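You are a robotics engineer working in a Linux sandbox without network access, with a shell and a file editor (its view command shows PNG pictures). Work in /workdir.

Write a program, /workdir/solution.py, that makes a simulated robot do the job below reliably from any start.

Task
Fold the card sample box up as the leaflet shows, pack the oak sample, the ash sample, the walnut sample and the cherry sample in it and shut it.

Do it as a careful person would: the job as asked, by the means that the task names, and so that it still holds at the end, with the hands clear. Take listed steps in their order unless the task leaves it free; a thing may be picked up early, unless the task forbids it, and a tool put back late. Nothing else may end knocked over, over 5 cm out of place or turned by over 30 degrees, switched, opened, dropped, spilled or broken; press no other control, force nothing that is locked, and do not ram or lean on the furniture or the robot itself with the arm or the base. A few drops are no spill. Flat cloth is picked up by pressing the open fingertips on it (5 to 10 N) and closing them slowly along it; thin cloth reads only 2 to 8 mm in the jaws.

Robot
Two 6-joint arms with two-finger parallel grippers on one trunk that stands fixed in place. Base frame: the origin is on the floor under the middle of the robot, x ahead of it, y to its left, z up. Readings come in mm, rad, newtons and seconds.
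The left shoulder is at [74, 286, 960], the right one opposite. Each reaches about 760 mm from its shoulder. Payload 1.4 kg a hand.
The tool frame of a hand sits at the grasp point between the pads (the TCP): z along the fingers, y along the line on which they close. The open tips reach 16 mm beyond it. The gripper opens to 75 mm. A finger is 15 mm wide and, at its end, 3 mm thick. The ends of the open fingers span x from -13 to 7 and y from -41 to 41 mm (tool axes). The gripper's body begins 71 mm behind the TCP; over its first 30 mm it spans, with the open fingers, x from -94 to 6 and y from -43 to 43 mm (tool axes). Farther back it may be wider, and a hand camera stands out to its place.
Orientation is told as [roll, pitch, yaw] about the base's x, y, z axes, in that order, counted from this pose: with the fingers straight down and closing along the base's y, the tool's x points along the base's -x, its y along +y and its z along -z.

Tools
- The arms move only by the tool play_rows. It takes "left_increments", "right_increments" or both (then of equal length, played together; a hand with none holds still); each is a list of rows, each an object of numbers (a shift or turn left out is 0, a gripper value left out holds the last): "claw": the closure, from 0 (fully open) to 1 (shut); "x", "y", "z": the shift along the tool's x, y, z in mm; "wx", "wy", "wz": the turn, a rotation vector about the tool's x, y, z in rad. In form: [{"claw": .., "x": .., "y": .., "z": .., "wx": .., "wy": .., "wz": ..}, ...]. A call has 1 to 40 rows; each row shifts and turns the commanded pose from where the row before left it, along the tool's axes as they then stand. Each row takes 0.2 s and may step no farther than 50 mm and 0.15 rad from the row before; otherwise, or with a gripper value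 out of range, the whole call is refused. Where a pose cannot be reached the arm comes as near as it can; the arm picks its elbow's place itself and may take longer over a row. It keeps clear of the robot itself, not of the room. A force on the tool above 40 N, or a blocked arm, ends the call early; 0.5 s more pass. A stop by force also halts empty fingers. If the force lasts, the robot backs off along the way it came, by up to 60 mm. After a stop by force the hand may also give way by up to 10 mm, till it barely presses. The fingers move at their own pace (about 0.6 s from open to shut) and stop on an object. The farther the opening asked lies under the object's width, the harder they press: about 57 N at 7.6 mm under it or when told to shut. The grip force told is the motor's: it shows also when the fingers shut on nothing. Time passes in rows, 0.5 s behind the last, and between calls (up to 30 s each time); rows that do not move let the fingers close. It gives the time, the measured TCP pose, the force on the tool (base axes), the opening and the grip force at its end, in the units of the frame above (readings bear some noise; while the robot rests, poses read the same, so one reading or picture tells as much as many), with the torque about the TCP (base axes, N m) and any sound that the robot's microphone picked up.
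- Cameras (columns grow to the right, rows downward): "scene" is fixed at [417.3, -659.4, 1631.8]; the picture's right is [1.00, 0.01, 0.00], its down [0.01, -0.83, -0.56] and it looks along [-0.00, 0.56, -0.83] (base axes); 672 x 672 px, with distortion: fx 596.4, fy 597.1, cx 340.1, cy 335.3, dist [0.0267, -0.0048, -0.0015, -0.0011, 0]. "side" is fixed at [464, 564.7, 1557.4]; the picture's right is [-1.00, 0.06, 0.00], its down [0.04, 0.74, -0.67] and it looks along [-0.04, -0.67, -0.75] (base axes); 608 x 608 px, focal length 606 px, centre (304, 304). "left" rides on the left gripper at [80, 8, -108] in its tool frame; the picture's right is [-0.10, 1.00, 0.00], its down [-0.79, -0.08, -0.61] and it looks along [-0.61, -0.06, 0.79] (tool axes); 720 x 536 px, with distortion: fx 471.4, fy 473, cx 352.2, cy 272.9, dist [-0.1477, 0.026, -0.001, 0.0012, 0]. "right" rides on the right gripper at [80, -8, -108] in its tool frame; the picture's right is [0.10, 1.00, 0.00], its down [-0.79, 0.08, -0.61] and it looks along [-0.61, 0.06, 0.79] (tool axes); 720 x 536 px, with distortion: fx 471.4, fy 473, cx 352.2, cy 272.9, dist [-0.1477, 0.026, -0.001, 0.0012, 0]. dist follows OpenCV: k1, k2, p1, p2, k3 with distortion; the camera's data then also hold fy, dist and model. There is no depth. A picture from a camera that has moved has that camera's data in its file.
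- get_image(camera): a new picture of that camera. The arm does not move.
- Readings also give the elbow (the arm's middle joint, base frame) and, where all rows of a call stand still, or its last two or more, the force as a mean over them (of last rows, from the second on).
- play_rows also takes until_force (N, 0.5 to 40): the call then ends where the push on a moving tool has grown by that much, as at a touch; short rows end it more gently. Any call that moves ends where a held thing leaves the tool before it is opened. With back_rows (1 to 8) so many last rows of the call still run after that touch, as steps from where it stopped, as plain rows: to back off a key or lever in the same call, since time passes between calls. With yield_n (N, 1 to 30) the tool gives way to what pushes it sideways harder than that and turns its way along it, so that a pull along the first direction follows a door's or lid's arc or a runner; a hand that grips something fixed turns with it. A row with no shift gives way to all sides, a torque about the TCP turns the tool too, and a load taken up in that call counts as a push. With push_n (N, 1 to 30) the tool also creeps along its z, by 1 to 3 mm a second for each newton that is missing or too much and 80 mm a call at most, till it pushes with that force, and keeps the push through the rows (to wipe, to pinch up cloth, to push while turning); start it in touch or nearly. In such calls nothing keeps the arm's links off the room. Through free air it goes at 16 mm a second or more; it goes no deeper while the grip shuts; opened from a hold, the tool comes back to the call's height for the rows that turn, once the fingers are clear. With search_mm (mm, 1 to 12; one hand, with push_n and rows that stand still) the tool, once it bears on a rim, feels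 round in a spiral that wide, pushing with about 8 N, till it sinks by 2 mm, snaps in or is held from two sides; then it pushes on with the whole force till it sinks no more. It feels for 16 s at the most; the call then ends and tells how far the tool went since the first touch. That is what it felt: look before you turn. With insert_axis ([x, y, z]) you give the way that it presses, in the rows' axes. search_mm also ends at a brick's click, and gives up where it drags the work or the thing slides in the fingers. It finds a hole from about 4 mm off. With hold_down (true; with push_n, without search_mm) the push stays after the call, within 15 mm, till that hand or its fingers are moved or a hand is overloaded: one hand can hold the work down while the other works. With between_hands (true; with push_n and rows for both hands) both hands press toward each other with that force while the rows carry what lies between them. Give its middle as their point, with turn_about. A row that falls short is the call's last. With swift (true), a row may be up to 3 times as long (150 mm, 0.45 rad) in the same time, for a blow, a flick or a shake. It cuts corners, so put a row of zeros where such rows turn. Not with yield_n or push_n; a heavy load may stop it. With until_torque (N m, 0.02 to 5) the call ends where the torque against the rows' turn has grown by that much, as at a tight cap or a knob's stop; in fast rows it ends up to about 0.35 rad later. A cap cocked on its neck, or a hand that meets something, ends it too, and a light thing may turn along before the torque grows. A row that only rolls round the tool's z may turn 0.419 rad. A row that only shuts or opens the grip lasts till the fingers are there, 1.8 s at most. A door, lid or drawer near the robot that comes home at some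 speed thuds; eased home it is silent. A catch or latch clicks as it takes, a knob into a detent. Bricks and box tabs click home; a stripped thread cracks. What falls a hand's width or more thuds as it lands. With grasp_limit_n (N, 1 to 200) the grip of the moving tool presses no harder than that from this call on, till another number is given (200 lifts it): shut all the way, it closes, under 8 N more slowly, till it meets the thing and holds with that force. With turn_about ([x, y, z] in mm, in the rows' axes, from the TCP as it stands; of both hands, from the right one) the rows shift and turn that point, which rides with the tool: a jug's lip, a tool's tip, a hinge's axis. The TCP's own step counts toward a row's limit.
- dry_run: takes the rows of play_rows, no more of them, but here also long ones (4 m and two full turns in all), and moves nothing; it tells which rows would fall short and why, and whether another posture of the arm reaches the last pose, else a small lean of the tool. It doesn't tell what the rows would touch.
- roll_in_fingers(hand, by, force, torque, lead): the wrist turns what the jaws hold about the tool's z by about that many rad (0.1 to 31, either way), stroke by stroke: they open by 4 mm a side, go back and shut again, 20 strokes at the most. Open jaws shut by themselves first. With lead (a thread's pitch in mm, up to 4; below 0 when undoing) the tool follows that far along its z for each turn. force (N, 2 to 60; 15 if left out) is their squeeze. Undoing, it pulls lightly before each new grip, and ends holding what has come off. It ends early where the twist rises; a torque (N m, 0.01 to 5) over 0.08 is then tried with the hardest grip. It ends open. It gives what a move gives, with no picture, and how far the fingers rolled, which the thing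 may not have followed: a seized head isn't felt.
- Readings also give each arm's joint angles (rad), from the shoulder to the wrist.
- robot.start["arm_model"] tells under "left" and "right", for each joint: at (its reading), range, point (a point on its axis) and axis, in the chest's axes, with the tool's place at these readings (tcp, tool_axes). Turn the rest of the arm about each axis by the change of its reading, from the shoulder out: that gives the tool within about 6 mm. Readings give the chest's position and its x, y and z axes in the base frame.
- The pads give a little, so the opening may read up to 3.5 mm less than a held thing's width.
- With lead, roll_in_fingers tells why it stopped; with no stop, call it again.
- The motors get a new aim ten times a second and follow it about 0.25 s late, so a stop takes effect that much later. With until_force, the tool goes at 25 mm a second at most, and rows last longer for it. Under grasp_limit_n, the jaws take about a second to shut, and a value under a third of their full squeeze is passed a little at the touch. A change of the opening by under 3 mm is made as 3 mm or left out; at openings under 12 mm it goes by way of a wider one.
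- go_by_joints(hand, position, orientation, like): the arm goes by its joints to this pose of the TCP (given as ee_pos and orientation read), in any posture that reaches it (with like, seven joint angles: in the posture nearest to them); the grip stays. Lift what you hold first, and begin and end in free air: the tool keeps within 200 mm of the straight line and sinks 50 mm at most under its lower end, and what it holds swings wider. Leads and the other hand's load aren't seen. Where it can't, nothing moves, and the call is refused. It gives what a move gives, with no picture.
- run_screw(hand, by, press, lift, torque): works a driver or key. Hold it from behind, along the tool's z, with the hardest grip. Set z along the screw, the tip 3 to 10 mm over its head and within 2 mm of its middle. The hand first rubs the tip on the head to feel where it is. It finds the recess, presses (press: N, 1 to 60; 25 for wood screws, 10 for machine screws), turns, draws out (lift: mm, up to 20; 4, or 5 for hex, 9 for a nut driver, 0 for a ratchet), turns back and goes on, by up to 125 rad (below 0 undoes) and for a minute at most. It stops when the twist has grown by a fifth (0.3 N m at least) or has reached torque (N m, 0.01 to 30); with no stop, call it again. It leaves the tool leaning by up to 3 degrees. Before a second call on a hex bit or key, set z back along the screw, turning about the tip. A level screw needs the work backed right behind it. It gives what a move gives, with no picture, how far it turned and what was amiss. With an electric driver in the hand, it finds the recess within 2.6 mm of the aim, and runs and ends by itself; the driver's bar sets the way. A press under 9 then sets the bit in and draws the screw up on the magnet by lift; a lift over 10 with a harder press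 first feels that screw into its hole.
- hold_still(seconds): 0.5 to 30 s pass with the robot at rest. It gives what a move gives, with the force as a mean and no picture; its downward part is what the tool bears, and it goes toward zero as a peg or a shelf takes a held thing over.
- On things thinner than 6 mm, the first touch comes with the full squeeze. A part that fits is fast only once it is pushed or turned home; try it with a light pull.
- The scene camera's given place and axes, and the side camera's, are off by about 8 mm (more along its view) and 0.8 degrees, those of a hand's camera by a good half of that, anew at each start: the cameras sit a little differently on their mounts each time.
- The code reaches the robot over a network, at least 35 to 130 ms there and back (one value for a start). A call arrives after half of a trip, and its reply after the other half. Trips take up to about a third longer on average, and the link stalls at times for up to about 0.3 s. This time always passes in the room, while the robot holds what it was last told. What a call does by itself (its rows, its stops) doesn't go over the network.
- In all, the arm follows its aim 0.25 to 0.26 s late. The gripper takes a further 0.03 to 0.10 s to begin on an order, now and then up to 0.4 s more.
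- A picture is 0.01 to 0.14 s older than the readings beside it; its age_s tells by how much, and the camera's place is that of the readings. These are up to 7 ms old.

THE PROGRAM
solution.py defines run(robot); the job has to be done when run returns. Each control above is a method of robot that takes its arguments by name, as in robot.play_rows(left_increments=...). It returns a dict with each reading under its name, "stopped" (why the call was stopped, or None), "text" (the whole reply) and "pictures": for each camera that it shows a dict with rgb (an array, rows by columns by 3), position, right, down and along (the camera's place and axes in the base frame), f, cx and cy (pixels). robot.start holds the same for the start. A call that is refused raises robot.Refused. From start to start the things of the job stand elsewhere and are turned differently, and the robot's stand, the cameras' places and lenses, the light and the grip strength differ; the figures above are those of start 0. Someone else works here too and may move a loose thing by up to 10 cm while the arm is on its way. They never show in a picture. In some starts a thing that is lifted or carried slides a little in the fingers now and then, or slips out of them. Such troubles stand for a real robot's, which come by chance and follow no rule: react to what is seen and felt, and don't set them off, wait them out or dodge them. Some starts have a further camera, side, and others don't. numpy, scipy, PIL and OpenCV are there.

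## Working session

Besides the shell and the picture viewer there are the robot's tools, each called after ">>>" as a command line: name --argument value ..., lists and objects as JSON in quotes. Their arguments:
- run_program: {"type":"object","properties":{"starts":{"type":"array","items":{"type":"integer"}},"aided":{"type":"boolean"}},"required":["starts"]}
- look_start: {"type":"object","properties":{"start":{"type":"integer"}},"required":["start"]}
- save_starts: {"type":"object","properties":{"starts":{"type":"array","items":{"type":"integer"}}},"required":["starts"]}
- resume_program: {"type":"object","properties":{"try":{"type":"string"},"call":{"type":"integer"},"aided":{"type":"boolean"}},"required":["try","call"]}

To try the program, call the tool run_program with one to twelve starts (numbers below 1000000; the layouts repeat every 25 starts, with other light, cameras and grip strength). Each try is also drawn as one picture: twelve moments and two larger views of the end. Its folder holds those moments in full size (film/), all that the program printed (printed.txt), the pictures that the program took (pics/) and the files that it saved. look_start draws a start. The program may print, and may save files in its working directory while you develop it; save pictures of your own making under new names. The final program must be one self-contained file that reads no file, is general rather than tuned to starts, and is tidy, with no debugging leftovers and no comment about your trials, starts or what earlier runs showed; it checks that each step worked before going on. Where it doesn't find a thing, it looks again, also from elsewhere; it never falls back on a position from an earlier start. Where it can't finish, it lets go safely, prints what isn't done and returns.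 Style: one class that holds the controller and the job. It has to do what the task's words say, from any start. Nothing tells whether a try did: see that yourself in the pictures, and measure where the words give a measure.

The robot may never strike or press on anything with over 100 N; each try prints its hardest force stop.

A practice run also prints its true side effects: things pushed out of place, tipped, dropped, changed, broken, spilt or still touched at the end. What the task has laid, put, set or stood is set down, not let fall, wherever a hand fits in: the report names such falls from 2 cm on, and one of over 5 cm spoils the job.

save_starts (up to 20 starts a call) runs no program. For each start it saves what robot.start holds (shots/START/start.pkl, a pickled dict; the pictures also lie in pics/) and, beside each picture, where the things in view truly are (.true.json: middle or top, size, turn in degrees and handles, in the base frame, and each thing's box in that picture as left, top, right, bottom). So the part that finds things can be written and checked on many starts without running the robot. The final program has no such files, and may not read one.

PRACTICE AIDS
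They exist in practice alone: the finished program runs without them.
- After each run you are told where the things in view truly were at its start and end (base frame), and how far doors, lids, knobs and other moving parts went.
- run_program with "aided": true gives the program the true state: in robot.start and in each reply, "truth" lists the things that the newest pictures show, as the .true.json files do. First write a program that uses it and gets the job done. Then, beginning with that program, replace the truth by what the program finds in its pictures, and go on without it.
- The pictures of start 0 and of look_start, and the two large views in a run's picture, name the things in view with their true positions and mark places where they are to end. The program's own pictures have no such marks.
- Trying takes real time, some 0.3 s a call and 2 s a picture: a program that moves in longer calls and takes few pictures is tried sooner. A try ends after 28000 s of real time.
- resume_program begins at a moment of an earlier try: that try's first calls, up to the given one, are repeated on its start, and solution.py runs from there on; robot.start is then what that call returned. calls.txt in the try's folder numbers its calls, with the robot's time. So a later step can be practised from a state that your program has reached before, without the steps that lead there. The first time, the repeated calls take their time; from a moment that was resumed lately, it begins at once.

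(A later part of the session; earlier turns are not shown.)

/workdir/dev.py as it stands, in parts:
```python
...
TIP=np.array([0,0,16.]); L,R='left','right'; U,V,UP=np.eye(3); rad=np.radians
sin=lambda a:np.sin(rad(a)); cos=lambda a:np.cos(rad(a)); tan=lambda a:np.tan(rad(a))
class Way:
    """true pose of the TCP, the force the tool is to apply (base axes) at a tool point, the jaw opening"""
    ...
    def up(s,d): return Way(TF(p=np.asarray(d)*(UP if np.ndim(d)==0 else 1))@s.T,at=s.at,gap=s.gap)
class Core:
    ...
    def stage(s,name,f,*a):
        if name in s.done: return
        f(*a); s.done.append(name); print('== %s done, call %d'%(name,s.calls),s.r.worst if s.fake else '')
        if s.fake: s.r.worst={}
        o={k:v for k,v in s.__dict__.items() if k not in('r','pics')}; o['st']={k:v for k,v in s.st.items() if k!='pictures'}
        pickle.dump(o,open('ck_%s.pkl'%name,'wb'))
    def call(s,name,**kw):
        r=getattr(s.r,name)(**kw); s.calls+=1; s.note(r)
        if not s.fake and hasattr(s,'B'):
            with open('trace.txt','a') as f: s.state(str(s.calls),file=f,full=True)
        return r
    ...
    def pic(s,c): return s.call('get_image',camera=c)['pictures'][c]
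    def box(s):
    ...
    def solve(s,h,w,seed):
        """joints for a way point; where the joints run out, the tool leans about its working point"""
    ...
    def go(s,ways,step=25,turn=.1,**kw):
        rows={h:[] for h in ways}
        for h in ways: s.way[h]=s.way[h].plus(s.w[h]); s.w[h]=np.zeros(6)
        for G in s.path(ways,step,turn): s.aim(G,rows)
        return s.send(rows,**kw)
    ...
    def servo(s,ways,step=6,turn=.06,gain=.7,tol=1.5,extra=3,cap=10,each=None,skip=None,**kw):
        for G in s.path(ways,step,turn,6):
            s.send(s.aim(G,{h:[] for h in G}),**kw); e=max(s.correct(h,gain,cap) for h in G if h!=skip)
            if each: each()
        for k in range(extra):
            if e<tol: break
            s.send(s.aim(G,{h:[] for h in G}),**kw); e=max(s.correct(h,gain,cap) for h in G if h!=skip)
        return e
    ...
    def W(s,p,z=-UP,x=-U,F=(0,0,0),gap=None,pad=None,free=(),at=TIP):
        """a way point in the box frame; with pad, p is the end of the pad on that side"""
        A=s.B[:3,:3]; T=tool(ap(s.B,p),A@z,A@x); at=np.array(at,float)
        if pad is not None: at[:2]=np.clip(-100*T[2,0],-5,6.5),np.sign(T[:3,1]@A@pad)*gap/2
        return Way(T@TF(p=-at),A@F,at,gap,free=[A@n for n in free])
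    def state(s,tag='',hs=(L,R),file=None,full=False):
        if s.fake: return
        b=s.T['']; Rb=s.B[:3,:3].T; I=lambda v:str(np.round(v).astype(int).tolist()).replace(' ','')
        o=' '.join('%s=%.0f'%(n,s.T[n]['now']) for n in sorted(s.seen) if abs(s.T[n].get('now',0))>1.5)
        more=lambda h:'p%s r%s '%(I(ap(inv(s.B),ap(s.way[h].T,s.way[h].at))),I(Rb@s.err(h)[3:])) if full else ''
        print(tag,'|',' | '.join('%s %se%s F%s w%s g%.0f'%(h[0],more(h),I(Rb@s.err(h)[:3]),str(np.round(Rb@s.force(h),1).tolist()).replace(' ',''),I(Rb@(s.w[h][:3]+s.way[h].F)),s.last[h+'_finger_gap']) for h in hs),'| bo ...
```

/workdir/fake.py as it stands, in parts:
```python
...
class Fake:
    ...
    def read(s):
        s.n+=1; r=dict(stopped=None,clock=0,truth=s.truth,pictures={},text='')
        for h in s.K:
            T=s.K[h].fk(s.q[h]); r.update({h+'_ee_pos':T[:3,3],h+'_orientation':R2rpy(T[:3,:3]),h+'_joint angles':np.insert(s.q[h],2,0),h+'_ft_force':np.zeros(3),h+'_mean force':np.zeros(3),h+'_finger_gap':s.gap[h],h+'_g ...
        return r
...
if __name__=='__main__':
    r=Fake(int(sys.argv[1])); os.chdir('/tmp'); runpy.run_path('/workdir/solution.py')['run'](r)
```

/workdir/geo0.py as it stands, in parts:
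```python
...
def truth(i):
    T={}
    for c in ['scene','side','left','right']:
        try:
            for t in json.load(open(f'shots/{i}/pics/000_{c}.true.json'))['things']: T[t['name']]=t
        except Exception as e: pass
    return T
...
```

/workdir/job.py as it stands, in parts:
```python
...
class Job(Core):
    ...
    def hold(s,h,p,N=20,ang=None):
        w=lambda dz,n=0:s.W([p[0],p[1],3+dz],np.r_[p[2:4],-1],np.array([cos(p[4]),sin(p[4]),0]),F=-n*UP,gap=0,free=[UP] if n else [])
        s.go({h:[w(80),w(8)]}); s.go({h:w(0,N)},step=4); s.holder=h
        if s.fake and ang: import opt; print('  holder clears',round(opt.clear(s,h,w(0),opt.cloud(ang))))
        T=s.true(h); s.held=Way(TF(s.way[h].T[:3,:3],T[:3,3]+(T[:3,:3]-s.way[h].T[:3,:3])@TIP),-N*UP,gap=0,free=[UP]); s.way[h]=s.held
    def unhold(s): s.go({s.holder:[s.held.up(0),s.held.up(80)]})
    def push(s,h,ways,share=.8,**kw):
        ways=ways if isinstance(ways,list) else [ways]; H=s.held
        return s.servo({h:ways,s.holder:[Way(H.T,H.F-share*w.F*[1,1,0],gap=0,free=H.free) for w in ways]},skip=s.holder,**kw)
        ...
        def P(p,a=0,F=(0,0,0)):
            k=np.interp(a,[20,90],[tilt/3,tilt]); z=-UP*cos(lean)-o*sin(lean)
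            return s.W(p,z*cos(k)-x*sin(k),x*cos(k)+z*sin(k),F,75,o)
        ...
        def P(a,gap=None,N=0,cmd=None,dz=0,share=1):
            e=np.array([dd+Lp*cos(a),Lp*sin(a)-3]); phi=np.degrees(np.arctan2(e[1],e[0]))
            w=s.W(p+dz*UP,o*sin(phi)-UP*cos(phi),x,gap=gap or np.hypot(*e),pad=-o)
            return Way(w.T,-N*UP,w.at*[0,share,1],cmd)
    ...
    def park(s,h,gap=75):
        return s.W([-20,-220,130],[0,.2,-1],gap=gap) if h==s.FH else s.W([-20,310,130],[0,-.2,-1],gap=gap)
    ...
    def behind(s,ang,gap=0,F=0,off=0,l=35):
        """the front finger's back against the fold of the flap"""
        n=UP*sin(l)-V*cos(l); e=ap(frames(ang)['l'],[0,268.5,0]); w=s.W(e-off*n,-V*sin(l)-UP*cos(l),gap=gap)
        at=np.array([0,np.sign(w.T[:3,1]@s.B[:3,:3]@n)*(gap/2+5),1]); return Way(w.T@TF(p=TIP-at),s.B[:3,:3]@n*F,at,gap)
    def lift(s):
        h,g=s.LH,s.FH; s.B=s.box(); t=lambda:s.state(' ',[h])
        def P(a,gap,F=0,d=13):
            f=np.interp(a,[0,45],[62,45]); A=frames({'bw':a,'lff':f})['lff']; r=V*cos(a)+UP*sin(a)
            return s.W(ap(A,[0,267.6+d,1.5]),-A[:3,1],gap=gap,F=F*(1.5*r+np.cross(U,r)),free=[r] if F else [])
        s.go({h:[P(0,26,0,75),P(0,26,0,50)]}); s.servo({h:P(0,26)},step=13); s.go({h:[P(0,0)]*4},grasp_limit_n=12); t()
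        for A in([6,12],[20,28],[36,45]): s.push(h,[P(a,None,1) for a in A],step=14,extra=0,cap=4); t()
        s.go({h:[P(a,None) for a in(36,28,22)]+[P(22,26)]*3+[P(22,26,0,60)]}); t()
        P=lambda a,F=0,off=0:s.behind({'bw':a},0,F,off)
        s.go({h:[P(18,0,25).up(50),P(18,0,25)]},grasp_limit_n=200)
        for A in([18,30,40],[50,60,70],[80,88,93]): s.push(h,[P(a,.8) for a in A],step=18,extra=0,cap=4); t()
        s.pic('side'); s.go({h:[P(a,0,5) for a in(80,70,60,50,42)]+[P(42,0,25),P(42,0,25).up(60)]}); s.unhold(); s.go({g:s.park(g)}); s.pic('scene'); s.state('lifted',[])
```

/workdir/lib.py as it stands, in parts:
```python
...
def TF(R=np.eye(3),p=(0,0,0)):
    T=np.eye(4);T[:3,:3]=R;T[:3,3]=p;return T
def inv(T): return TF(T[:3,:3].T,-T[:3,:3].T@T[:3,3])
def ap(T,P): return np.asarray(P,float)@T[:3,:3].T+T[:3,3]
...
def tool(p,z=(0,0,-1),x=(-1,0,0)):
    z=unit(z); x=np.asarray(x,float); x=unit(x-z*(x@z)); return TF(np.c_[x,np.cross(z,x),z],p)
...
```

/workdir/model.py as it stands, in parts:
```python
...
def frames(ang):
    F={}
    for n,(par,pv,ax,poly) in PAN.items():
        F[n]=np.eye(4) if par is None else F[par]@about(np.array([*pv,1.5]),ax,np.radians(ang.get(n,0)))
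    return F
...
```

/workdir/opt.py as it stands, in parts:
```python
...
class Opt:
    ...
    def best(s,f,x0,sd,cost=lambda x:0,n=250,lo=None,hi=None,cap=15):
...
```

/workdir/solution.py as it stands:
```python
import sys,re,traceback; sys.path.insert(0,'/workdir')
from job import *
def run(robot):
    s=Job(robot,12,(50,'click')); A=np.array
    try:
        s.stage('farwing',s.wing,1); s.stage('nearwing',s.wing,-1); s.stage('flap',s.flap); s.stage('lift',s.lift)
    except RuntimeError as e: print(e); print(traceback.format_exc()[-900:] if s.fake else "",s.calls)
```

>>> resume_program --try "051_start12" --call 422 --aided true

```text
start 12: the program ran to its end; ended at 706 s after 138 calls; force stops 0; side effects: none; picture: runs/052_start12/film.png
truly, at the start (base frame, mm): card sample box middle [445.0, -132.0, 741.0], turned 14.0 degrees; oak sample middle [467.0, -399.0, 748.0], turned -169.0 degrees; card sample box inside top [445.0, -130.0, 743.0], turned 14.0 degrees; ash sample middle [367.0, -400.0, 748.0], turned 130.0 degrees; walnut sample middle [411.0, 349.0, 748.0], turned 45.0 degrees; cherry sample middle [485.0, 234.0, 748.0], turned 20.0 degrees; card sample box left side middle [333.0, -160.0, 741.0], turned to 0.0 degrees (shut 90.0, open 0.0); card sample box left front ear middle [358.0, -259.0, 741.0], turned to -0.0 degrees (shut 90.0, open 0.0); card sample box front wall middle [470.0, -229.0, 741.0], turned to -0.0 degrees (shut 90.0, open 0.0); card sample box left lid wing middle [294.0, 36.0, 741.0], turned to 0.0 degrees (shut 90.0, open 0.0); card sample box left back ear middle [308.0, -63.0, 741.0], turned to 0.0 degrees (shut 90.0, open 0.0); card sample box wall top middle [477.0, -256.0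, 741.0], turned to -0.0 degrees (shut 90.0, open 0.0); card sample box inner wall middle [483.0, -282.0, 741.0], turned to 0.0 degrees (shut 90.0, open 0.0); card sample box lid middle [397.0, 59.0, 741.0], turned to 0.0 degrees (shut 90.0, open 0.0); card sample box back wall middle [420.0, -34.0, 741.0], turned to -0.0 degrees (shut 90.0, open 0.0); card sample box lid flap middle [374.0, 147.0, 741.0], turned to 0.0 degrees (shut 90.0, open 0.0)
truly, at the end (base frame, mm): card sample box middle [392.0, -106.0, 741.0], turned 4.0 degrees; oak sample middle [467.0, -399.0, 748.0], turned -169.0 degrees; card sample box inside top [392.0, -104.0, 743.0], turned 4.0 degrees; ash sample middle [367.0, -400.0, 748.0], turned 130.0 degrees; walnut sample middle [411.0, 349.0, 748.0], turned 45.0 degrees; cherry sample middle [485.0, 234.0, 748.0], turned 20.0 degrees; card sample box lid flap middle [373.0, 172.0, 771.0], turned to 52.9 degrees (shut 90.0, open 0.0); card sample box lid middle [379.0, 90.0, 751.0], turned to -2.9 degrees (shut 90.0, open 0.0); card sample box left lid wing middle [293.0, 86.0, 769.0], turned to 92.5 degrees (shut 90.0, open 0.0); card sample box wall top middle [397.0, -179.0, 790.0], turned to 89.4 degrees (shut 90.0, open 0.0); card sample box right lid wing middle [463.0, 98.0, 769.0], turned to 96.6 degrees (shut 90.0, open 0.0); card sample box front wall middle [398.0, -182.0, 766.0], turned to 89.4 degrees (shut 90.0, open 0.0); card sample box inner wall middle [397.0, -175.0, 766.0], turned to 89.7 degrees (shut 90.0, open 0.0); card sample box right front ear middle [460.0, -174.0, 766.0], turned to 89.6 degrees (shut 90.0, open 0.0); card sample box back wall middle [385.0, -5.0, 744.0], turned to 6.1 degrees (shut 90.0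, open 0.0); card sample box left back ear middle [322.0, -34.0, 766.0], turned to 82.9 degrees (shut 90.0, open 0.0)
truly, parts that move: card sample box left side turns from 90 (shut) to 0 (open) degrees: 0 at the start, 0 to 89.3 on the way, 89.1 at the end; card sample box left front ear turns from 90 (shut) to 0 (open) degrees: -0 at the start, -0 to -0 on the way, -0 at the end; card sample box front wall turns from 90 (shut) to 0 (open) degrees: -0 at the start, -0 to 89.4 on the way, 89.4 at the end; card sample box left lid wing turns from 90 (shut) to 0 (open) degrees: 0 at the start, 0 to 165.7 on the way, 92.5 at the end; card sample box left back ear turns from 90 (shut) to 0 (open) degrees: 0 at the start, 0 to 84.3 on the way, 82.9 at the end; card sample box wall top turns from 90 (shut) to 0 (open) degrees: -0 at the start, -0 to 89.5 on the way, 89.4 at the end; card sample box inner wall turns from 90 (shut) to 0 (open) degrees: 0 at the start, 0 to 89.7 on the way, 89.7 at the end; card sample box lid turns from 90 (shut) to 0 (open) degrees: 0 at the start, -3.2 to 14.1 on the way, -2.9 at the end
 bent | l e[-2,1,-3] F[-1.5,-0.4,-2.6] w[-2,0,-2] g75 | r e[3,0,4] F[-0.6,-2.0,-19.4] w[1,0,-21] g0 | box [1,1,2] 5  iw=90 lbe=83 lff=17 llw=20 ls=89 rbe=81 rlw=172 rs=89
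 free |  | box [1,1,2] 5  iw=90 lbe=83 lff=17 llw=20 ls=89 rbe=81 rlw=97 rs=89
== farwing done, call 456 
 bent | l e[3,-2,1] F[1.5,-2.9,-0.4] w[1,-3,-4] g75 | r e[3,-1,2] F[-1.8,-1.4,-19.7] w[-1,0,-21] g0 | box [0,0,2] 5  iw=90 lbe=83 lff=17 llw=165 ls=89 rbe=81 rlw=97 rs=89
 free |  | box [0,0,2] 5  iw=90 lbe=83 lff=17 llw=93 ls=89 rbe=81 rlw=97 rs=89
== nearwing done, call 489 
 bent | l e[0,1,-1] F[0.5,-5.1,0.5] w[1,-5,-1] g75 | r e[-1,-1,0] F[-0.6,1.2,-13.0] w[0,3,-17] g0 | box [0,0,1] 5  fw=89 iw=90 lbe=83 lff=110 llw=93 ls=89 rlw=97 wt=89
 free |  | box [0,0,1] 5  fw=89 iw=90 lbe=83 lff=57 ls=89 rbe=81 rfe=90 rs=89 wt=89
== flap done, call 513 
  | l e[-2,2,1] F[0.0,-0.6,-0.0] w[0,0,0] g3 | box [0,0,1] 5  fw=89 iw=90 lbe=83 lff=62 ls=89 rbe=81 rs=89 wt=89
  | l e[-3,2,-1] F[1.3,3.3,6.7] w[1,2,0] g3 | box [0,0,1] 5  bw=8 fw=89 iw=90 l=5 lbe=83 lff=58 ls=89 rbe=81 rs=89 wt=89
  | l e[-1,1,0] F[2.5,1.1,4.9] w[2,1,1] g3 | box [0,0,1] 4  bw=20 fw=89 iw=90 l=11 lbe=83 lff=51 ls=89 rbe=81 rs=89 wt=89
  | l e[-1,-1,0] F[2.2,-0.6,3.1] w[3,0,2] g3 | box [0,1,1] 4  bw=35 fw=89 iw=90 l=13 lbe=84 lff=43 ls=89 rbe=84 rs=89 wt=89
  | l e[-3,2,5] F[0.7,0.1,4.9] w[0,0,0] g26 | box [0,0,1] 4  bw=9 fw=89 iw=90 lbe=83 lff=54 ls=89 rbe=82 rfe=90 rs=89 wt=89
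  | l e[-1,-1,0] F[0.6,1.2,4.0] w[1,-1,-1] g0 | box [0,0,1] 4  bw=6 fw=89 iw=90 lbe=83 lff=53 ls=89 rbe=82 rfe=90 rs=89 wt=89
  | l e[0,-1,-2] F[0.2,1.2,3.3] w[0,1,1] g0 | box [0,0,1] 4  bw=6 fw=89 iw=90 l=-3 lbe=83 ls=89 rbe=82 rfe=90 rs=89 wt=89
  | l e[0,0,0] F[0.4,0.7,2.7] w[0,1,2] g0 | box [0,0,1] 4  bw=6 fw=89 iw=90 l=-3 lbe=83 ls=89 rbe=82 rfe=90 rs=89 wt=89
lifted |  | box [0,0,1] 4  bw=6 fw=89 iw=90 l=-3 lbe=83 lff=53 llw=92 rfe=90 rlw=97 wt=89
== lift done, call 560
```

```bash
cd /workdir
python3 - <<'E'
s=open('job.py').read()
a=s.index("        s.go({h:[P(a,None) for a in(36,28,22)]")
s=s[:a]+'''        def P(a,gap,l,deep,F=0):
            z=-V*sin(l)-UP*cos(l); return s.W(ap(frames({'bw':a})['l'],[0,268.5,0])+deep*z,z,F=F*(UP*sin(l)-V*cos(l)),gap=gap,pad=V)
        s.push(h,[P(47,10,5,-8),P(47,16,10,4),P(48,22,15,14)],step=8,extra=0,cap=4); t()
        for A in([(53,32,20),(60,42,25)],[(70,52,30),(80,52,30)],[(88,52,30),(94,52,30)]): s.push(h,[P(*a,16,.8) for a in A],step=16,extra=0,cap=4); t()
        s.pic('side'); s.go({h:[P(a,52,30,16) for a in(80,70,60,50,40,32)]+[P(32,52,30,-45)]}); s.unhold(); s.go({g:s.park(g)}); s.pic('scene'); s.state('lifted',[])
'''
open('job.py','w').write(s)
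s=open('solution.py').read()
s=s.replace("(50,'click')","(52,'flap')")
open('solution.py','w').write(s)
E
python3 fake.py 12
```

```text
resume at call 513
== lift done, call 559 {'cmd arms': (13, (5, 17), 'call 553'), 'arms': (15, (6, 17), 'call 553')}
```

```bash
cd /workdir; python3 - <<'E'
s=open('job.py').read()
s=s.replace("h,g=s.LH,s.FH; s.B=s.box(); t=lambda:s.state(' ',[h])\n        def P(a,gap,F=0,d=13)","h,g=s.LH,s.FH; s.unhold(); s.hold(g,[0,5,.1,.55,180],14,s.TRAY); s.B=s.box(); t=lambda:s.state(' ',[h])\n        def P(a,gap,F=0,d=13)")
open('job.py','w').write(s)
E
python3 fake.py 12
```

```text
resume at call 513
  holder clears 3
== lift done, call 562 {}
```

```bash
cd /workdir; sed -i 's/\[0,5,.1,.55,180\]/[0,14,.1,.53,180]/' job.py; python3 fake.py 12
```

```text
resume at call 513
  holder clears 8
== lift done, call 562 {}
```

>>> resume_program --try "052_start12" --call 513 --aided true

```text
start 12: the program ran to its end; ended at 710 s after 50 calls; force stops 0; side effects: none; picture: runs/053_start12/film.png
truly, at the start (base frame, mm): card sample box middle [445.0, -132.0, 741.0], turned 14.0 degrees; oak sample middle [467.0, -399.0, 748.0], turned -169.0 degrees; card sample box inside top [445.0, -130.0, 743.0], turned 14.0 degrees; ash sample middle [367.0, -400.0, 748.0], turned 130.0 degrees; walnut sample middle [411.0, 349.0, 748.0], turned 45.0 degrees; cherry sample middle [485.0, 234.0, 748.0], turned 20.0 degrees; card sample box left side middle [333.0, -160.0, 741.0], turned to 0.0 degrees (shut 90.0, open 0.0); card sample box left front ear middle [358.0, -259.0, 741.0], turned to -0.0 degrees (shut 90.0, open 0.0); card sample box front wall middle [470.0, -229.0, 741.0], turned to -0.0 degrees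 (shut 90.0, open 0.0); card sample box left lid wing middle [294.0, 36.0, 741.0], turned to 0.0 degrees (shut 90.0, open 0.0); card sample box left back ear middle [308.0, -63.0, 741.0], turned to 0.0 degrees (shut 90.0, open 0.0); card sample box wall top middle [477.0, -256.0, 741.0], turned to -0.0 degrees (shut 90.0, open 0.0); card sample box inner wall middle [483.0, -282.0, 741.0], turned to 0.0 degrees (shut 90.0, open 0.0); card sample box lid middle [397.0, 59.0, 741.0], turned to 0.0 degrees (shut 90.0, open 0.0); card sample box back wall middle [420.0, -34.0, 741.0], turned to -0.0 degrees (shut 90.0, open 0.0); card sample box lid flap middle [374.0, 147.0, 741.0], turned to 0.0 degrees (shut 90.0, open 0.0)
truly, at the end (base frame, mm): card sample box middle [393.0, -107.0, 741.0], turned 3.0 degrees; oak sample middle [467.0, -399.0, 748.0], turned -169.0 degrees; card sample box inside top [393.0, -105.0, 743.0], turned 3.0 degrees; ash sample middle [367.0, -400.0, 748.0], turned 130.0 degrees; walnut sample middle [411.0, 349.0, 748.0], turned 45.0 degrees; cherry sample middle [485.0, 234.0, 748.0], turned 20.0 degrees; card sample box lid flap middle [376.0, 169.0, 777.0], turned to 58.6 degrees (shut 90.0, open 0.0); card sample box lid middle [381.0, 89.0, 753.0], turned to -2.5 degrees (shut 90.0, open 0.0); card sample box left lid wing middle [295.0, 85.0, 772.0], turned to 92.5 degrees (shut 90.0, open 0.0); card sample box right lid wing middle [466.0, 95.0, 772.0], turned to 96.6 degrees (shut 90.0, open 0.0); card sample box wall top middle [397.0, -180.0, 790.0], turned to 89.4 degrees (shut 90.0, open 0.0); card sample box front wall middle [397.0, -183.0, 766.0], turned to 89.4 degrees (shut 90.0, open 0.0); card sample box inner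 wall middle [397.0, -176.0, 766.0], turned to 89.8 degrees (shut 90.0, open 0.0); card sample box right front ear middle [460.0, -176.0, 766.0], turned to 89.6 degrees (shut 90.0, open 0.0); card sample box back wall middle [387.0, -6.0, 745.0], turned to 7.1 degrees (shut 90.0, open 0.0); card sample box left back ear middle [323.0, -34.0, 766.0], turned to 82.9 degrees (shut 90.0, open 0.0)
truly, parts that move: card sample box left side turns from 90 (shut) to 0 (open) degrees: 0 at the start, 0 to 89.3 on the way, 89.1 at the end; card sample box left front ear turns from 90 (shut) to 0 (open) degrees: -0 at the start, -0 to -0 on the way, -0 at the end; card sample box front wall turns from 90 (shut) to 0 (open) degrees: -0 at the start, -0 to 89.4 on the way, 89.4 at the end; card sample box left lid wing turns from 90 (shut) to 0 (open) degrees: 0 at the start, 0 to 165.7 on the way, 92.5 at the end; card sample box left back ear turns from 90 (shut) to 0 (open) degrees: 0 at the start, 0 to 84.3 on the way, 82.9 at the end; card sample box wall top turns from 90 (shut) to 0 (open) degrees: -0 at the start, -0 to 89.5 on the way, 89.4 at the end; card sample box inner wall turns from 90 (shut) to 0 (open) degrees: 0 at the start, 0 to 89.8 on the way, 89.8 at the end; card sample box lid turns from 90 (shut) to 0 (open) degrees: 0 at the start, -2.5 to 14.4 on the way, -2.5 at the end
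  | l e[-4,1,0] F[0.5,0.3,1.7] w[0,0,0] g3 | box [0,0,1] 5  fw=89 iw=90 lbe=83 lff=63 ls=89 rbe=81 rs=89 wt=89
  | l e[-4,2,-1] F[1.8,3.0,5.0] w[2,2,-1] g3 | box [0,0,1] 4  bw=8 fw=89 iw=90 l=5 lbe=83 lff=57 ls=89 rbe=81 rs=89 wt=89
  | l e[0,0,2] F[2.8,1.2,5.7] w[3,1,1] g3 | box [1,0,1] 4  bw=21 fw=89 iw=90 l=11 lbe=83 lff=49 ls=89 rbe=81 rs=89 wt=89
  | l e[1,-1,-1] F[1.8,-0.3,2.3] w[2,0,2] g3 | box [1,0,1] 3  bw=35 fw=89 iw=90 l=13 lbe=84 lff=43 ls=89 rbe=84 rs=89 wt=89
  | l e[0,2,-1] F[-1.2,-3.5,0.0] w[-2,-3,-2] g22 | box [1,0,1] 3  bw=27 fw=89 iw=90 l=10 lbe=83 lff=111 ls=89 rbe=82 rs=89 wt=89
  | l e[-1,0,-1] F[0.6,-0.4,4.6] w[0,0,1] g42 | box [1,0,1] 3  bw=7 fw=89 iw=90 l=-2 lbe=83 ls=89 rbe=82 rfe=90 rs=89 wt=89
  | l e[-1,-1,-1] F[0.4,-0.1,1.5] w[0,1,2] g52 | box [1,0,1] 3  bw=7 fw=89 iw=90 l=-2 lbe=83 ls=89 rbe=82 rfe=90 rs=89 wt=89
  | l e[0,0,-1] F[0.2,-0.1,1.6] w[0,1,2] g52 | box [1,0,1] 3  bw=7 fw=89 iw=90 l=-2 lbe=83 ls=89 rbe=82 rfe=90 rs=89 wt=89
lifted |  | box [1,-1,1] 3  bw=7 fw=89 iw=90 l=-2 lbe=83 lff=59 llw=92 rfe=90 rlw=97 wt=89
== lift done, call 563
```

```bash
cd /workdir
python3 - <<'E'
s=open('job.py').read()
a=s.index("        for A in([6,12],[20,28],[36,45])")
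s=s[:a]+'''        for A in([6,12,20],[28,36,45],[53,60]): s.push(h,[P(a,None,1) for a in A],step=16,extra=0,cap=4); t()
        s.go({h:[P(a,None) for a in(50,40,30,20)]+[P(20,30)]*3+[P(20,30,0,60)]}); t()
        P=lambda a,F=0,off=0:s.behind({'bw':a},0,F,off,np.interp(a,[20,60],[45,35]))
        s.go({h:[P(6).up([0,35,110]),P(6).up([0,25,12])]},grasp_limit_n=200); s.servo({h:P(6).up([0,8,0])},step=13); t()
        for A in([6,12,20],[30,40],[50,60,70],[80,88,94]): s.push(h,[P(a,.8) for a in A],step=18,extra=0,cap=4); t()
        s.pic('side'); s.go({h:[P(a) for a in(80,70,60,50,40,30)]+[P(30).up([0,25,0]),P(30).up([0,35,90])]}); s.unhold(); s.go({g:s.park(g)}); s.pic('scene'); s.state('lifted',[])
'''
s=s.replace("f=np.interp(a,[0,45],[62,45])","f=np.interp(a,[0,60],[60,35])")
open('job.py','w').write(s)
E
python3 fake.py 12
```

```text
resume at call 513
  holder clears 8
== lift done, call 567 {}
```

>>> resume_program --try "053_start12" --call 513 --aided true

```text
start 12: the program ran to its end; ended at 718 s after 57 calls; force stops 0; side effects: none; picture: runs/054_start12/film.png
truly, at the start (base frame, mm): card sample box middle [445.0, -132.0, 741.0], turned 14.0 degrees; oak sample middle [467.0, -399.0, 748.0], turned -169.0 degrees; card sample box inside top [445.0, -130.0, 743.0], turned 14.0 degrees; ash sample middle [367.0, -400.0, 748.0], turned 130.0 degrees; walnut sample middle [411.0, 349.0, 748.0], turned 45.0 degrees; cherry sample middle [485.0, 234.0, 748.0], turned 20.0 degrees; card sample box left side middle [333.0, -160.0, 741.0], turned to 0.0 degrees (shut 90.0, open 0.0); card sample box left front ear middle [358.0, -259.0, 741.0], turned to -0.0 degrees (shut 90.0, open 0.0); card sample box front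 wall middle [470.0, -229.0, 741.0], turned to -0.0 degrees (shut 90.0, open 0.0); card sample box left lid wing middle [294.0, 36.0, 741.0], turned to 0.0 degrees (shut 90.0, open 0.0); card sample box left back ear middle [308.0, -63.0, 741.0], turned to 0.0 degrees (shut 90.0, open 0.0); card sample box wall top middle [477.0, -256.0, 741.0], turned to -0.0 degrees (shut 90.0, open 0.0); card sample box inner wall middle [483.0, -282.0, 741.0], turned to 0.0 degrees (shut 90.0, open 0.0); card sample box lid middle [397.0, 59.0, 741.0], turned to 0.0 degrees (shut 90.0, open 0.0); card sample box back wall middle [420.0, -34.0, 741.0], turned to -0.0 degrees (shut 90.0, open 0.0); card sample box lid flap middle [374.0, 147.0, 741.0], turned to 0.0 degrees (shut 90.0, open 0.0)
truly, at the end (base frame, mm): card sample box middle [394.0, -106.0, 741.0], turned 3.0 degrees; oak sample middle [467.0, -399.0, 748.0], turned -169.0 degrees; card sample box inside top [394.0, -105.0, 743.0], turned 3.0 degrees; ash sample middle [367.0, -400.0, 748.0], turned 130.0 degrees; walnut sample middle [411.0, 349.0, 748.0], turned 45.0 degrees; cherry sample middle [485.0, 234.0, 748.0], turned 20.0 degrees; card sample box lid flap middle [383.0, 126.0, 873.0], turned to 51.4 degrees (shut 90.0, open 0.0); card sample box lid middle [385.0, 67.0, 811.0], turned to 1.2 degrees (shut 90.0, open 0.0); card sample box left lid wing middle [300.0, 55.0, 828.0], turned to 92.5 degrees (shut 90.0, open 0.0); card sample box wall top middle [397.0, -180.0, 790.0], turned to 89.3 degrees (shut 90.0, open 0.0); card sample box right lid wing middle [471.0, 63.0, 828.0], turned to 96.6 degrees (shut 90.0, open 0.0); card sample box front wall middle [398.0, -183.0, 766.0], turned to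 89.4 degrees (shut 90.0, open 0.0); card sample box back wall middle [389.0, -10.0, 755.0], turned to 35.0 degrees (shut 90.0, open 0.0); card sample box left side middle [302.0, -111.0, 766.0], turned to 89.1 degrees (shut 90.0, open 0.0); card sample box left back ear middle [325.0, -34.0, 766.0], turned to 84.3 degrees (shut 90.0, open 0.0); card sample box right back ear middle [455.0, -27.0, 766.0], turned to 84.2 degrees (shut 90.0, open 0.0)
truly, parts that move: card sample box left side turns from 90 (shut) to 0 (open) degrees: 0 at the start, 0 to 89.3 on the way, 89.1 at the end; card sample box left front ear turns from 90 (shut) to 0 (open) degrees: -0 at the start, -0 to -0 on the way, -0 at the end; card sample box front wall turns from 90 (shut) to 0 (open) degrees: -0 at the start, -0 to 89.4 on the way, 89.4 at the end; card sample box left lid wing turns from 90 (shut) to 0 (open) degrees: 0 at the start, 0 to 92.6 on the way, 92.5 at the end; card sample box left back ear turns from 90 (shut) to 0 (open) degrees: 0 at the start, 0 to 89.4 on the way, 84.3 at the end; card sample box wall top turns from 90 (shut) to 0 (open) degrees: -0 at the start, -0 to 89.4 on the way, 89.3 at the end; card sample box inner wall turns from 90 (shut) to 0 (open) degrees: 0 at the start, 0 to 89.8 on the way, 89.8 at the end; card sample box lid turns from 90 (shut) to 0 (open) degrees: 0 at the start, 0 to 15.1 on the way, 1.2 at the end
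  | l e[-6,2,0] F[0.6,-0.1,1.0] w[0,0,0] g3 | box [0,0,1] 5  fw=89 iw=90 lbe=83 lff=61 ls=89 rbe=81 rs=89 wt=89
  | l e[-3,2,0] F[3.0,1.9,5.1] w[3,1,1] g3 | box [0,0,1] 4  bw=13 fw=89 iw=90 l=9 lbe=83 lff=51 ls=89 rbe=81 rs=89 wt=89
  | l e[2,-1,0] F[2.0,-0.5,3.1] w[2,0,2] g3 | box [2,0,1] 3  bw=35 fw=89 iw=90 l=14 lbe=84 lff=39 ls=89 rbe=84 rs=89 wt=89
  | l e[1,0,-1] F[1.2,-1.1,-0.9] w[2,-1,2] g3 | box [2,0,1] 3  bw=51 fw=89 iw=90 l=12 lbe=86 lff=34 ls=89 rbe=86 rs=89 wt=89
  | l e[-3,3,3] F[0.8,0.5,6.1] w[0,0,0] g30 | box [2,0,1] 3  bw=16 fw=89 iw=90 lbe=83 lff=51 ls=89 rbe=82 rs=89 wt=89
  | l e[-1,1,-1] F[1.0,-2.8,0.2] w[1,-3,-2] g0 | box [2,0,1] 3  bw=16 fw=89 iw=90 lbe=83 lff=51 ls=89 rbe=82 rs=89 wt=89
  | l e[0,0,1] F[0.8,-1.3,1.8] w[1,-3,-2] g0 | box [2,0,1] 3  bw=19 fw=89 iw=90 lbe=83 lff=51 ls=89 rbe=82 rs=89 wt=89
  | l e[-1,-2,-1] F[0.4,0.9,4.6] w[1,-3,-1] g0 | box [2,0,1] 3  bw=34 fw=89 iw=90 l=8 lbe=84 lff=51 ls=89 rbe=84 rs=89 wt=89
  | l e[1,0,-2] F[0.4,0.8,4.6] w[1,0,2] g0 | box [2,0,1] 3  bw=61 fw=89 iw=90 l=12 lbe=87 lff=51 ls=89 rbe=87 rs=89 wt=89
  | l e[-1,0,0] F[0.3,0.5,3.5] w[0,0,2] g0 | box [2,0,1] 3  bw=88 fw=89 iw=90 l=11 lbe=89 lff=51 ls=89 rbe=89 rs=89 wt=89
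lifted |  | box [2,0,1] 3  bw=35 fw=89 iw=90 lbe=84 lff=51 llw=92 ls=89 rlw=97 wt=89
== lift done, call 570
```

```bash
cd /workdir
python3 - <<'E'
from dev import *
import geo0,model
K=model.KIN
for i in range(25):
    T=geo0.truth(i); o=''
    for n,t in T.items():
        if not n.endswith('sample'): continue
        c=np.array(t['centre']); h=L if n[0] in'wc' else R; d=c[:2]-K[h].pt[0][:2]; best=[]
        for ax in(0,1):
            b=99
            for fl in(0,180):
                a=t['yaw']+90*ax+fl; x=np.array([cos(a),sin(a),0])
                for k in(0,10,20,30,40,50,-10,-20,-30):
                    q,e=model.solve(h,tool([c[0],c[1],745],-UP*cos(k)-x*sin(k),x)@TF(p=-TIP))
                    if e<.2 and np.all(np.minimum(q-K[h].rng[:,0],K[h].rng[:,1]-q)>[.1,.1,.45,.13,.15,.1]):
                        if abs(k)<abs(b): b=k
                        break
            best.append(b)
        o+=' %s(%d,%d) r%d %s'%(n[0],c[0],c[1],np.linalg.norm(d),best)
    print(i,o)
print(t)
E
```

```text
0  o(530,-312) r470 [0, 0] a(514,-468) r484 [0, 0] w(365,234) r311 [0, 0] c(460,254) r402 [0, 0]
1  o(578,-382) r524 [10, 10] a(425,-283) r365 [0, 0] w(309,160) r285 [0, 0] c(510,429) r467 [0, 0]
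2  o(637,-257) r578 [99, 30] a(428,-258) r370 [0, 0] w(479,378) r425 [0, 0] c(379,437) r346 [0, 0]
3  o(589,-384) r535 [20, 0] a(473,-299) r412 [0, 0] w(297,332) r238 [0, 0] c(521,434) r479 [0, 0]
4  o(598,-271) r538 [20, 20] a(300,-210) r256 [0, 0] w(392,334) r333 [0, 0] c(515,566) r526 [10, 0]
5  o(586,-474) r553 [20, 20] a(533,-375) r478 [0, 0] w(405,203) r358 [0, 0] c(630,284) r569 [30, 30]
6  o(589,-332) r529 [10, 10] a(398,-295) r337 [0, 0] w(460,360) r404 [0, 0] c(354,374) r302 [0, 0]
7  o(446,-445) r412 [0, 0] a(512,-525) r504 [0, 10] w(336,342) r278 [0, 0] c(497,273) r437 [0, 0]
8  o(516,-287) r456 [0, 0] a(433,-335) r374 [0, 0] w(417,335) r358 [0, 0] c(633,371) r577 [99, 30]
9  o(588,-423) r542 [20, 0] a(497,-401) r448 [0, 0] w(475,310) r414 [0, 0] c(527,174) r483 [0, 0]
10  o(412,-383) r361 [0, 0] a(717,-310) r656 [99, 50] w(605,448) r564 [20, 30] c(465,336) r406 [0, 0]
11  o(332,-466) r318 [0, 0] a(571,-423) r525 [0, 10] w(527,228) r472 [0, 0] c(548,124) r518 [10, 10]
12  o(467,-399) r418 [0, 0] a(367,-400) r322 [0, 0] w(411,349) r354 [0, 0] c(485,234) r429 [0, 0]
13  o(492,-314) r432 [0, 0] a(580,-331) r520 [10, 0] w(450,513) r444 [0, 0] c(644,311) r583 [30, 30]
14  o(475,-405) r427 [0, 0] a(372,-536) r391 [0, 0] w(528,223) r473 [0, 0] c(632,124) r598 [99, 30]
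15  o(333,-243) r278 [0, 0] a(532,-269) r472 [0, 0] w(474,372) r419 [0, 0] c(439,495) r425 [0, 0]
16  o(391,-466) r370 [0, 0] a(557,-433) r514 [10, 10] w(355,116) r347 [0, 0] c(472,186) r427 [0, 0]
17  o(361,-535) r381 [0, 0] a(480,-516) r472 [0, 0] w(485,396) r435 [0, 0] c(433,237) r377 [0, 0]
18  o(356,-604) r424 [0, 0] a(402,-481) r386 [0, 0] w(313,-42) r425 [0, 0] c(676,231) r619 [99, 40]
19  o(487,-287) r427 [0, 0] a(403,-425) r364 [0, 0] w(336,339) r278 [0, 0] c(584,232) r528 [10, 0]
20  o(454,-592) r490 [0, 0] a(677,-409) r626 [40, 99] w(429,338) r370 [0, 0] c(535,317) r474 [0, 0]
21  o(608,-420) r560 [20, 30] a(369,-435) r337 [0, 0] w(322,283) r262 [0, 0] c(390,383) r339 [0, 0]
22  o(288,-363) r236 [0, 0] a(508,-248) r450 [0, 0] w(304,492) r310 [0, 0] c(536,406) r487 [0, 0]
23  o(621,-424) r574 [30, -20] a(421,-472) r399 [0, 0] w(353,194) r311 [0, 0] c(493,341) r434 [0, 0]
24  o(431,-473) r409 [0, 0] a(632,-460) r593 [30, 40] w(376,373) r324 [0, 0] c(461,467) r434 [0, 0]
{'name': 'card sample box left front ear', 'centre': [323.0, -130.0, 741.0], 'handles': [[336.0, -151.0, 741.0]], 'moves': 'turns', 'axis': [-0.99, -0.16, 0.0], 'pivot': [318.0, -101.0, 741.0], 'now': -0.0, 'shut_open': [90.0, 0.0]}
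```

```bash
cd /workdir; python3 - <<'E'
s=open('job.py').read()
s+='''    def pack(s,name,slot):
        t=s.T[name+' sample']; c=np.array([*t['centre'][:2],740.]); h=L if c[1]>-80 else R; s.B=s.box(); d=s.kin[h].pt[0]-c; best=np.degrees(np.arctan2(d[1],d[0]))
        a=t['yaw']+(90 if t['size'][0]<t['size'][1] else 0); a+=180*round((best-a)/180); x=np.array([cos(a),sin(a),0]); k=8
        P=lambda z,gap:Way(tool(c+z*UP,-UP*cos(k)-x*sin(k),x)@TF(p=-TIP),gap=gap); Q=lambda z,gap=None,dv=0:s.W([slot[0],slot[1]+dv,z],-UP*cos(k)+U*sin(k),gap=gap)
        via=s.W([-150,120 if h==L else -150,110],-UP*cos(k)+U*sin(k))
        s.go({h:[P(170 if h==L else 110,75),P(30,75)]}); s.servo({h:P(4,75)},step=14); s.go({h:[P(4,0)]*2},grasp_limit_n=30); s.state(' gripped',[h])
        s.go({h:[P(190 if h==L else 70,None)]+([s.W([slot[0],60,190],-UP*cos(k)+U*sin(k))] if h==L else [])+[Q(70),Q(35)]}); s.servo({h:Q(30)}); s.servo({h:Q(7)},step=8,extra=1); s.go({h:[Q(6,50)]*3+[Q(70,50),Q(190 if h==L else 110,50),s.park(h).up(50)]},grasp_limit_n=200)
        s.pic('scene'); t=s.T[name+' sample']; print(name,ap(inv(s.B),t['centre']),t['yaw'],t['tilt'])
    def packall(s):
        s.go({s.LH:s.park(s.LH).up(50)}); s.pic('scene')
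        for n,p in(('oak',(38,-23)),('ash',(-38,-23)),('cherry',(38,30)),('walnut',(-38,30))): s.pack(n,p)
    def against(s,bw,l,sv,lean,gap,F=0,off=0):
        """the back of the front finger against the lid, its tip sv from the lid's hinge"""
        A=s.B@frames({'bw':bw,'l':l})['l']; w=s.W([0,0,0],-V*sin(lean)-UP*cos(lean),gap=gap); sg=-np.sign(w.T[:3,1]@s.B[:3,1])
        z=np.arange(16,-50,-1.); Q=np.c_[0*z,sg*(gap/2+np.interp(z,[-47,-34,-10,16],[22,16.5,7,2.4])),z]; T=TF(w.T[:3,:3],ap(A,[0,124.5+sv,0])-w.T[:3,:3]@Q[0])
        q=ap(inv(A)@T,Q); i=np.argmax(np.where(q[:,1]<268.5,q[:,2],-99)); return Way(TF(p=-(q[i,2]+off)*A[:3,2])@T,F*A[:3,2],Q[i],gap)
    def shut(s):
        h,g=s.LH,s.FH; s.B=s.box(); t=lambda:s.state(' '); stop=lambda dv=0,dz=0:s.W([0,-80+dv,30+dz],[0,1,-1],gap=0)
        s.go({g:[stop(-15,60),stop(-6)]}); s.servo({g:stop()})
        P=lambda a,l,sv,F=0,off=0:s.against(a,l,sv,np.interp(l,[68,90],[32,26]) if l else 35,66,F,off)
        a=P(30,0,128); s.go({h:[a.up([0,20,80]),a.up([0,15,0])]})
        for A in([(30,0,128),(45,0,124),(60,0,118)],[(75,0,112),(90,0,105),(90,15,98)],[(90,30,90),(90,45,78)],[(90,58,66),(90,68,58)]): s.servo({h:[P(*a,1) for a in A]},step=16,extra=0,cap=4); t()
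        s.pic('side')
        def Q(l,f,d,F=0,off=0):
            A=frames({'bw':90,'l':l,'lff':f})['lff']; return s.W(ap(A,[0,267.6+d,-1.5-off]),[0,1,-1],F=F*A[:3,2],gap=0)
        s.go({g:[stop(-35),stop(-45,75),Q(68,45,30,0,8)]})
        for A in([(50,30,0),(70,27,1.5),(90,24,3)],[(105,22,4),(112,21,4.5)]): s.servo({g:[Q(68,*a) for a in A],h:P(90,68,58,1.5)},step=7,extra=0,cap=4); t()
        s.pic('scene')
        for l,f,d in((72,111,20),(76,107,19),(79,102,17)): s.servo({g:Q(l,f,d,4.5),h:P(90,l,58,2)},step=5,extra=0,cap=4); t()
        s.go({g:[Q(79,95,17,0,12),s.park(g,0)]}); t()
        s.servo({h:[P(90,85,59,4),P(90,90,60,6)]},extra=0,cap=4); t(); s.go({h:[P(90,90,60,14)]*2}); t()
        w=P(90,90,60); s.go({h:[w,w.up([0,8,10]),w.up([0,30,90]),s.park(h)]}); s.pic('scene'); s.state('shut',[]); s.call('hold_still',seconds=10); s.pic('side'); s.state('shut',[])
'''
open('job.py','w').write(s)
s=open('solution.py').read()
s=s.replace("(52,'flap')","(54,'lift')").replace("s.stage('lift',s.lift)","s.stage('lift',s.lift); s.stage('pack',s.packall); s.stage('shut',s.shut)")
open('solution.py','w').write(s)
E
python3 -c "
import geo0; print(geo0.truth(12)['oak sample'])"; python3 fake.py 12
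```

```text
{'name': 'oak sample', 'centre': [467.0, -399.0, 748.0], 'size': [44.0, 58.0, 17.0], 'yaw': -169.0, 'tilt': 0, 'foot_top_z': [740.0, 757.0], 'box': [61, 183, 152, 245]}
resume at call 570
oak [  57.6 -296.4    8. ] -169.0 0
ash [ -42.3 -292.2    8. ] 130.0 0
UNREACH left [439.5  19.1 928.8] [-13.1   9.3   0.2   1.    1.4  -0. ] [0.62, 0.93, 0.6, 1.46, 1.61, 0.38]
^^^^^^^^^^^^^^^^^^^^^^^^^^^^^^^^^^^^^^^^^^^^^^^^^^^^^^^^^^^^^^^^^^^^^^^^^^^^^^^^^^^^^^^^^^^^^^^^^^^^^^^^^^^^^^
  File "/workdir/dev.py", line 109, in go
    for G in s.path(ways,step,turn): s.aim(G,rows)
                                     ~~~~~^^^^^^^^
  File "/workdir/dev.py", line 128, in aim
    K=s.kin[h]; q,tau=s.solve(h,w.plus(s.w[h]),s.qd[h]); s.fr[h]=np.clip(s.fr[h]+(q-s.qd[h])/.003,-1,1); s.qd[h]=q; s.way[h]=w
                      ~~~~~~~^^^^^^^^^^^^^^^^^^^^^^^^^^
  File "/workdir/dev.py", line 79, in solve
    if np.linalg.norm(e[:3])>2 or s.leaned>s.maxlean: raise RuntimeError('UNREACH %s %s %s %s'%(h,p,e,np.round(q,2).tolist()))
                                                      ^^^^^^^^^^^^^^^^^^^^^^^^^^^^^^^^^^^^^^^^^^^^^^^^^^^^^^^^^^^^^^^^^^^^^^^^
RuntimeError: UNREACH left [439.5  19.1 928.8] [-13.1   9.3   0.2   1.    1.4  -0. ] [0.62, 0.93, 0.6, 1.46, 1.61, 0.38]
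 598
```

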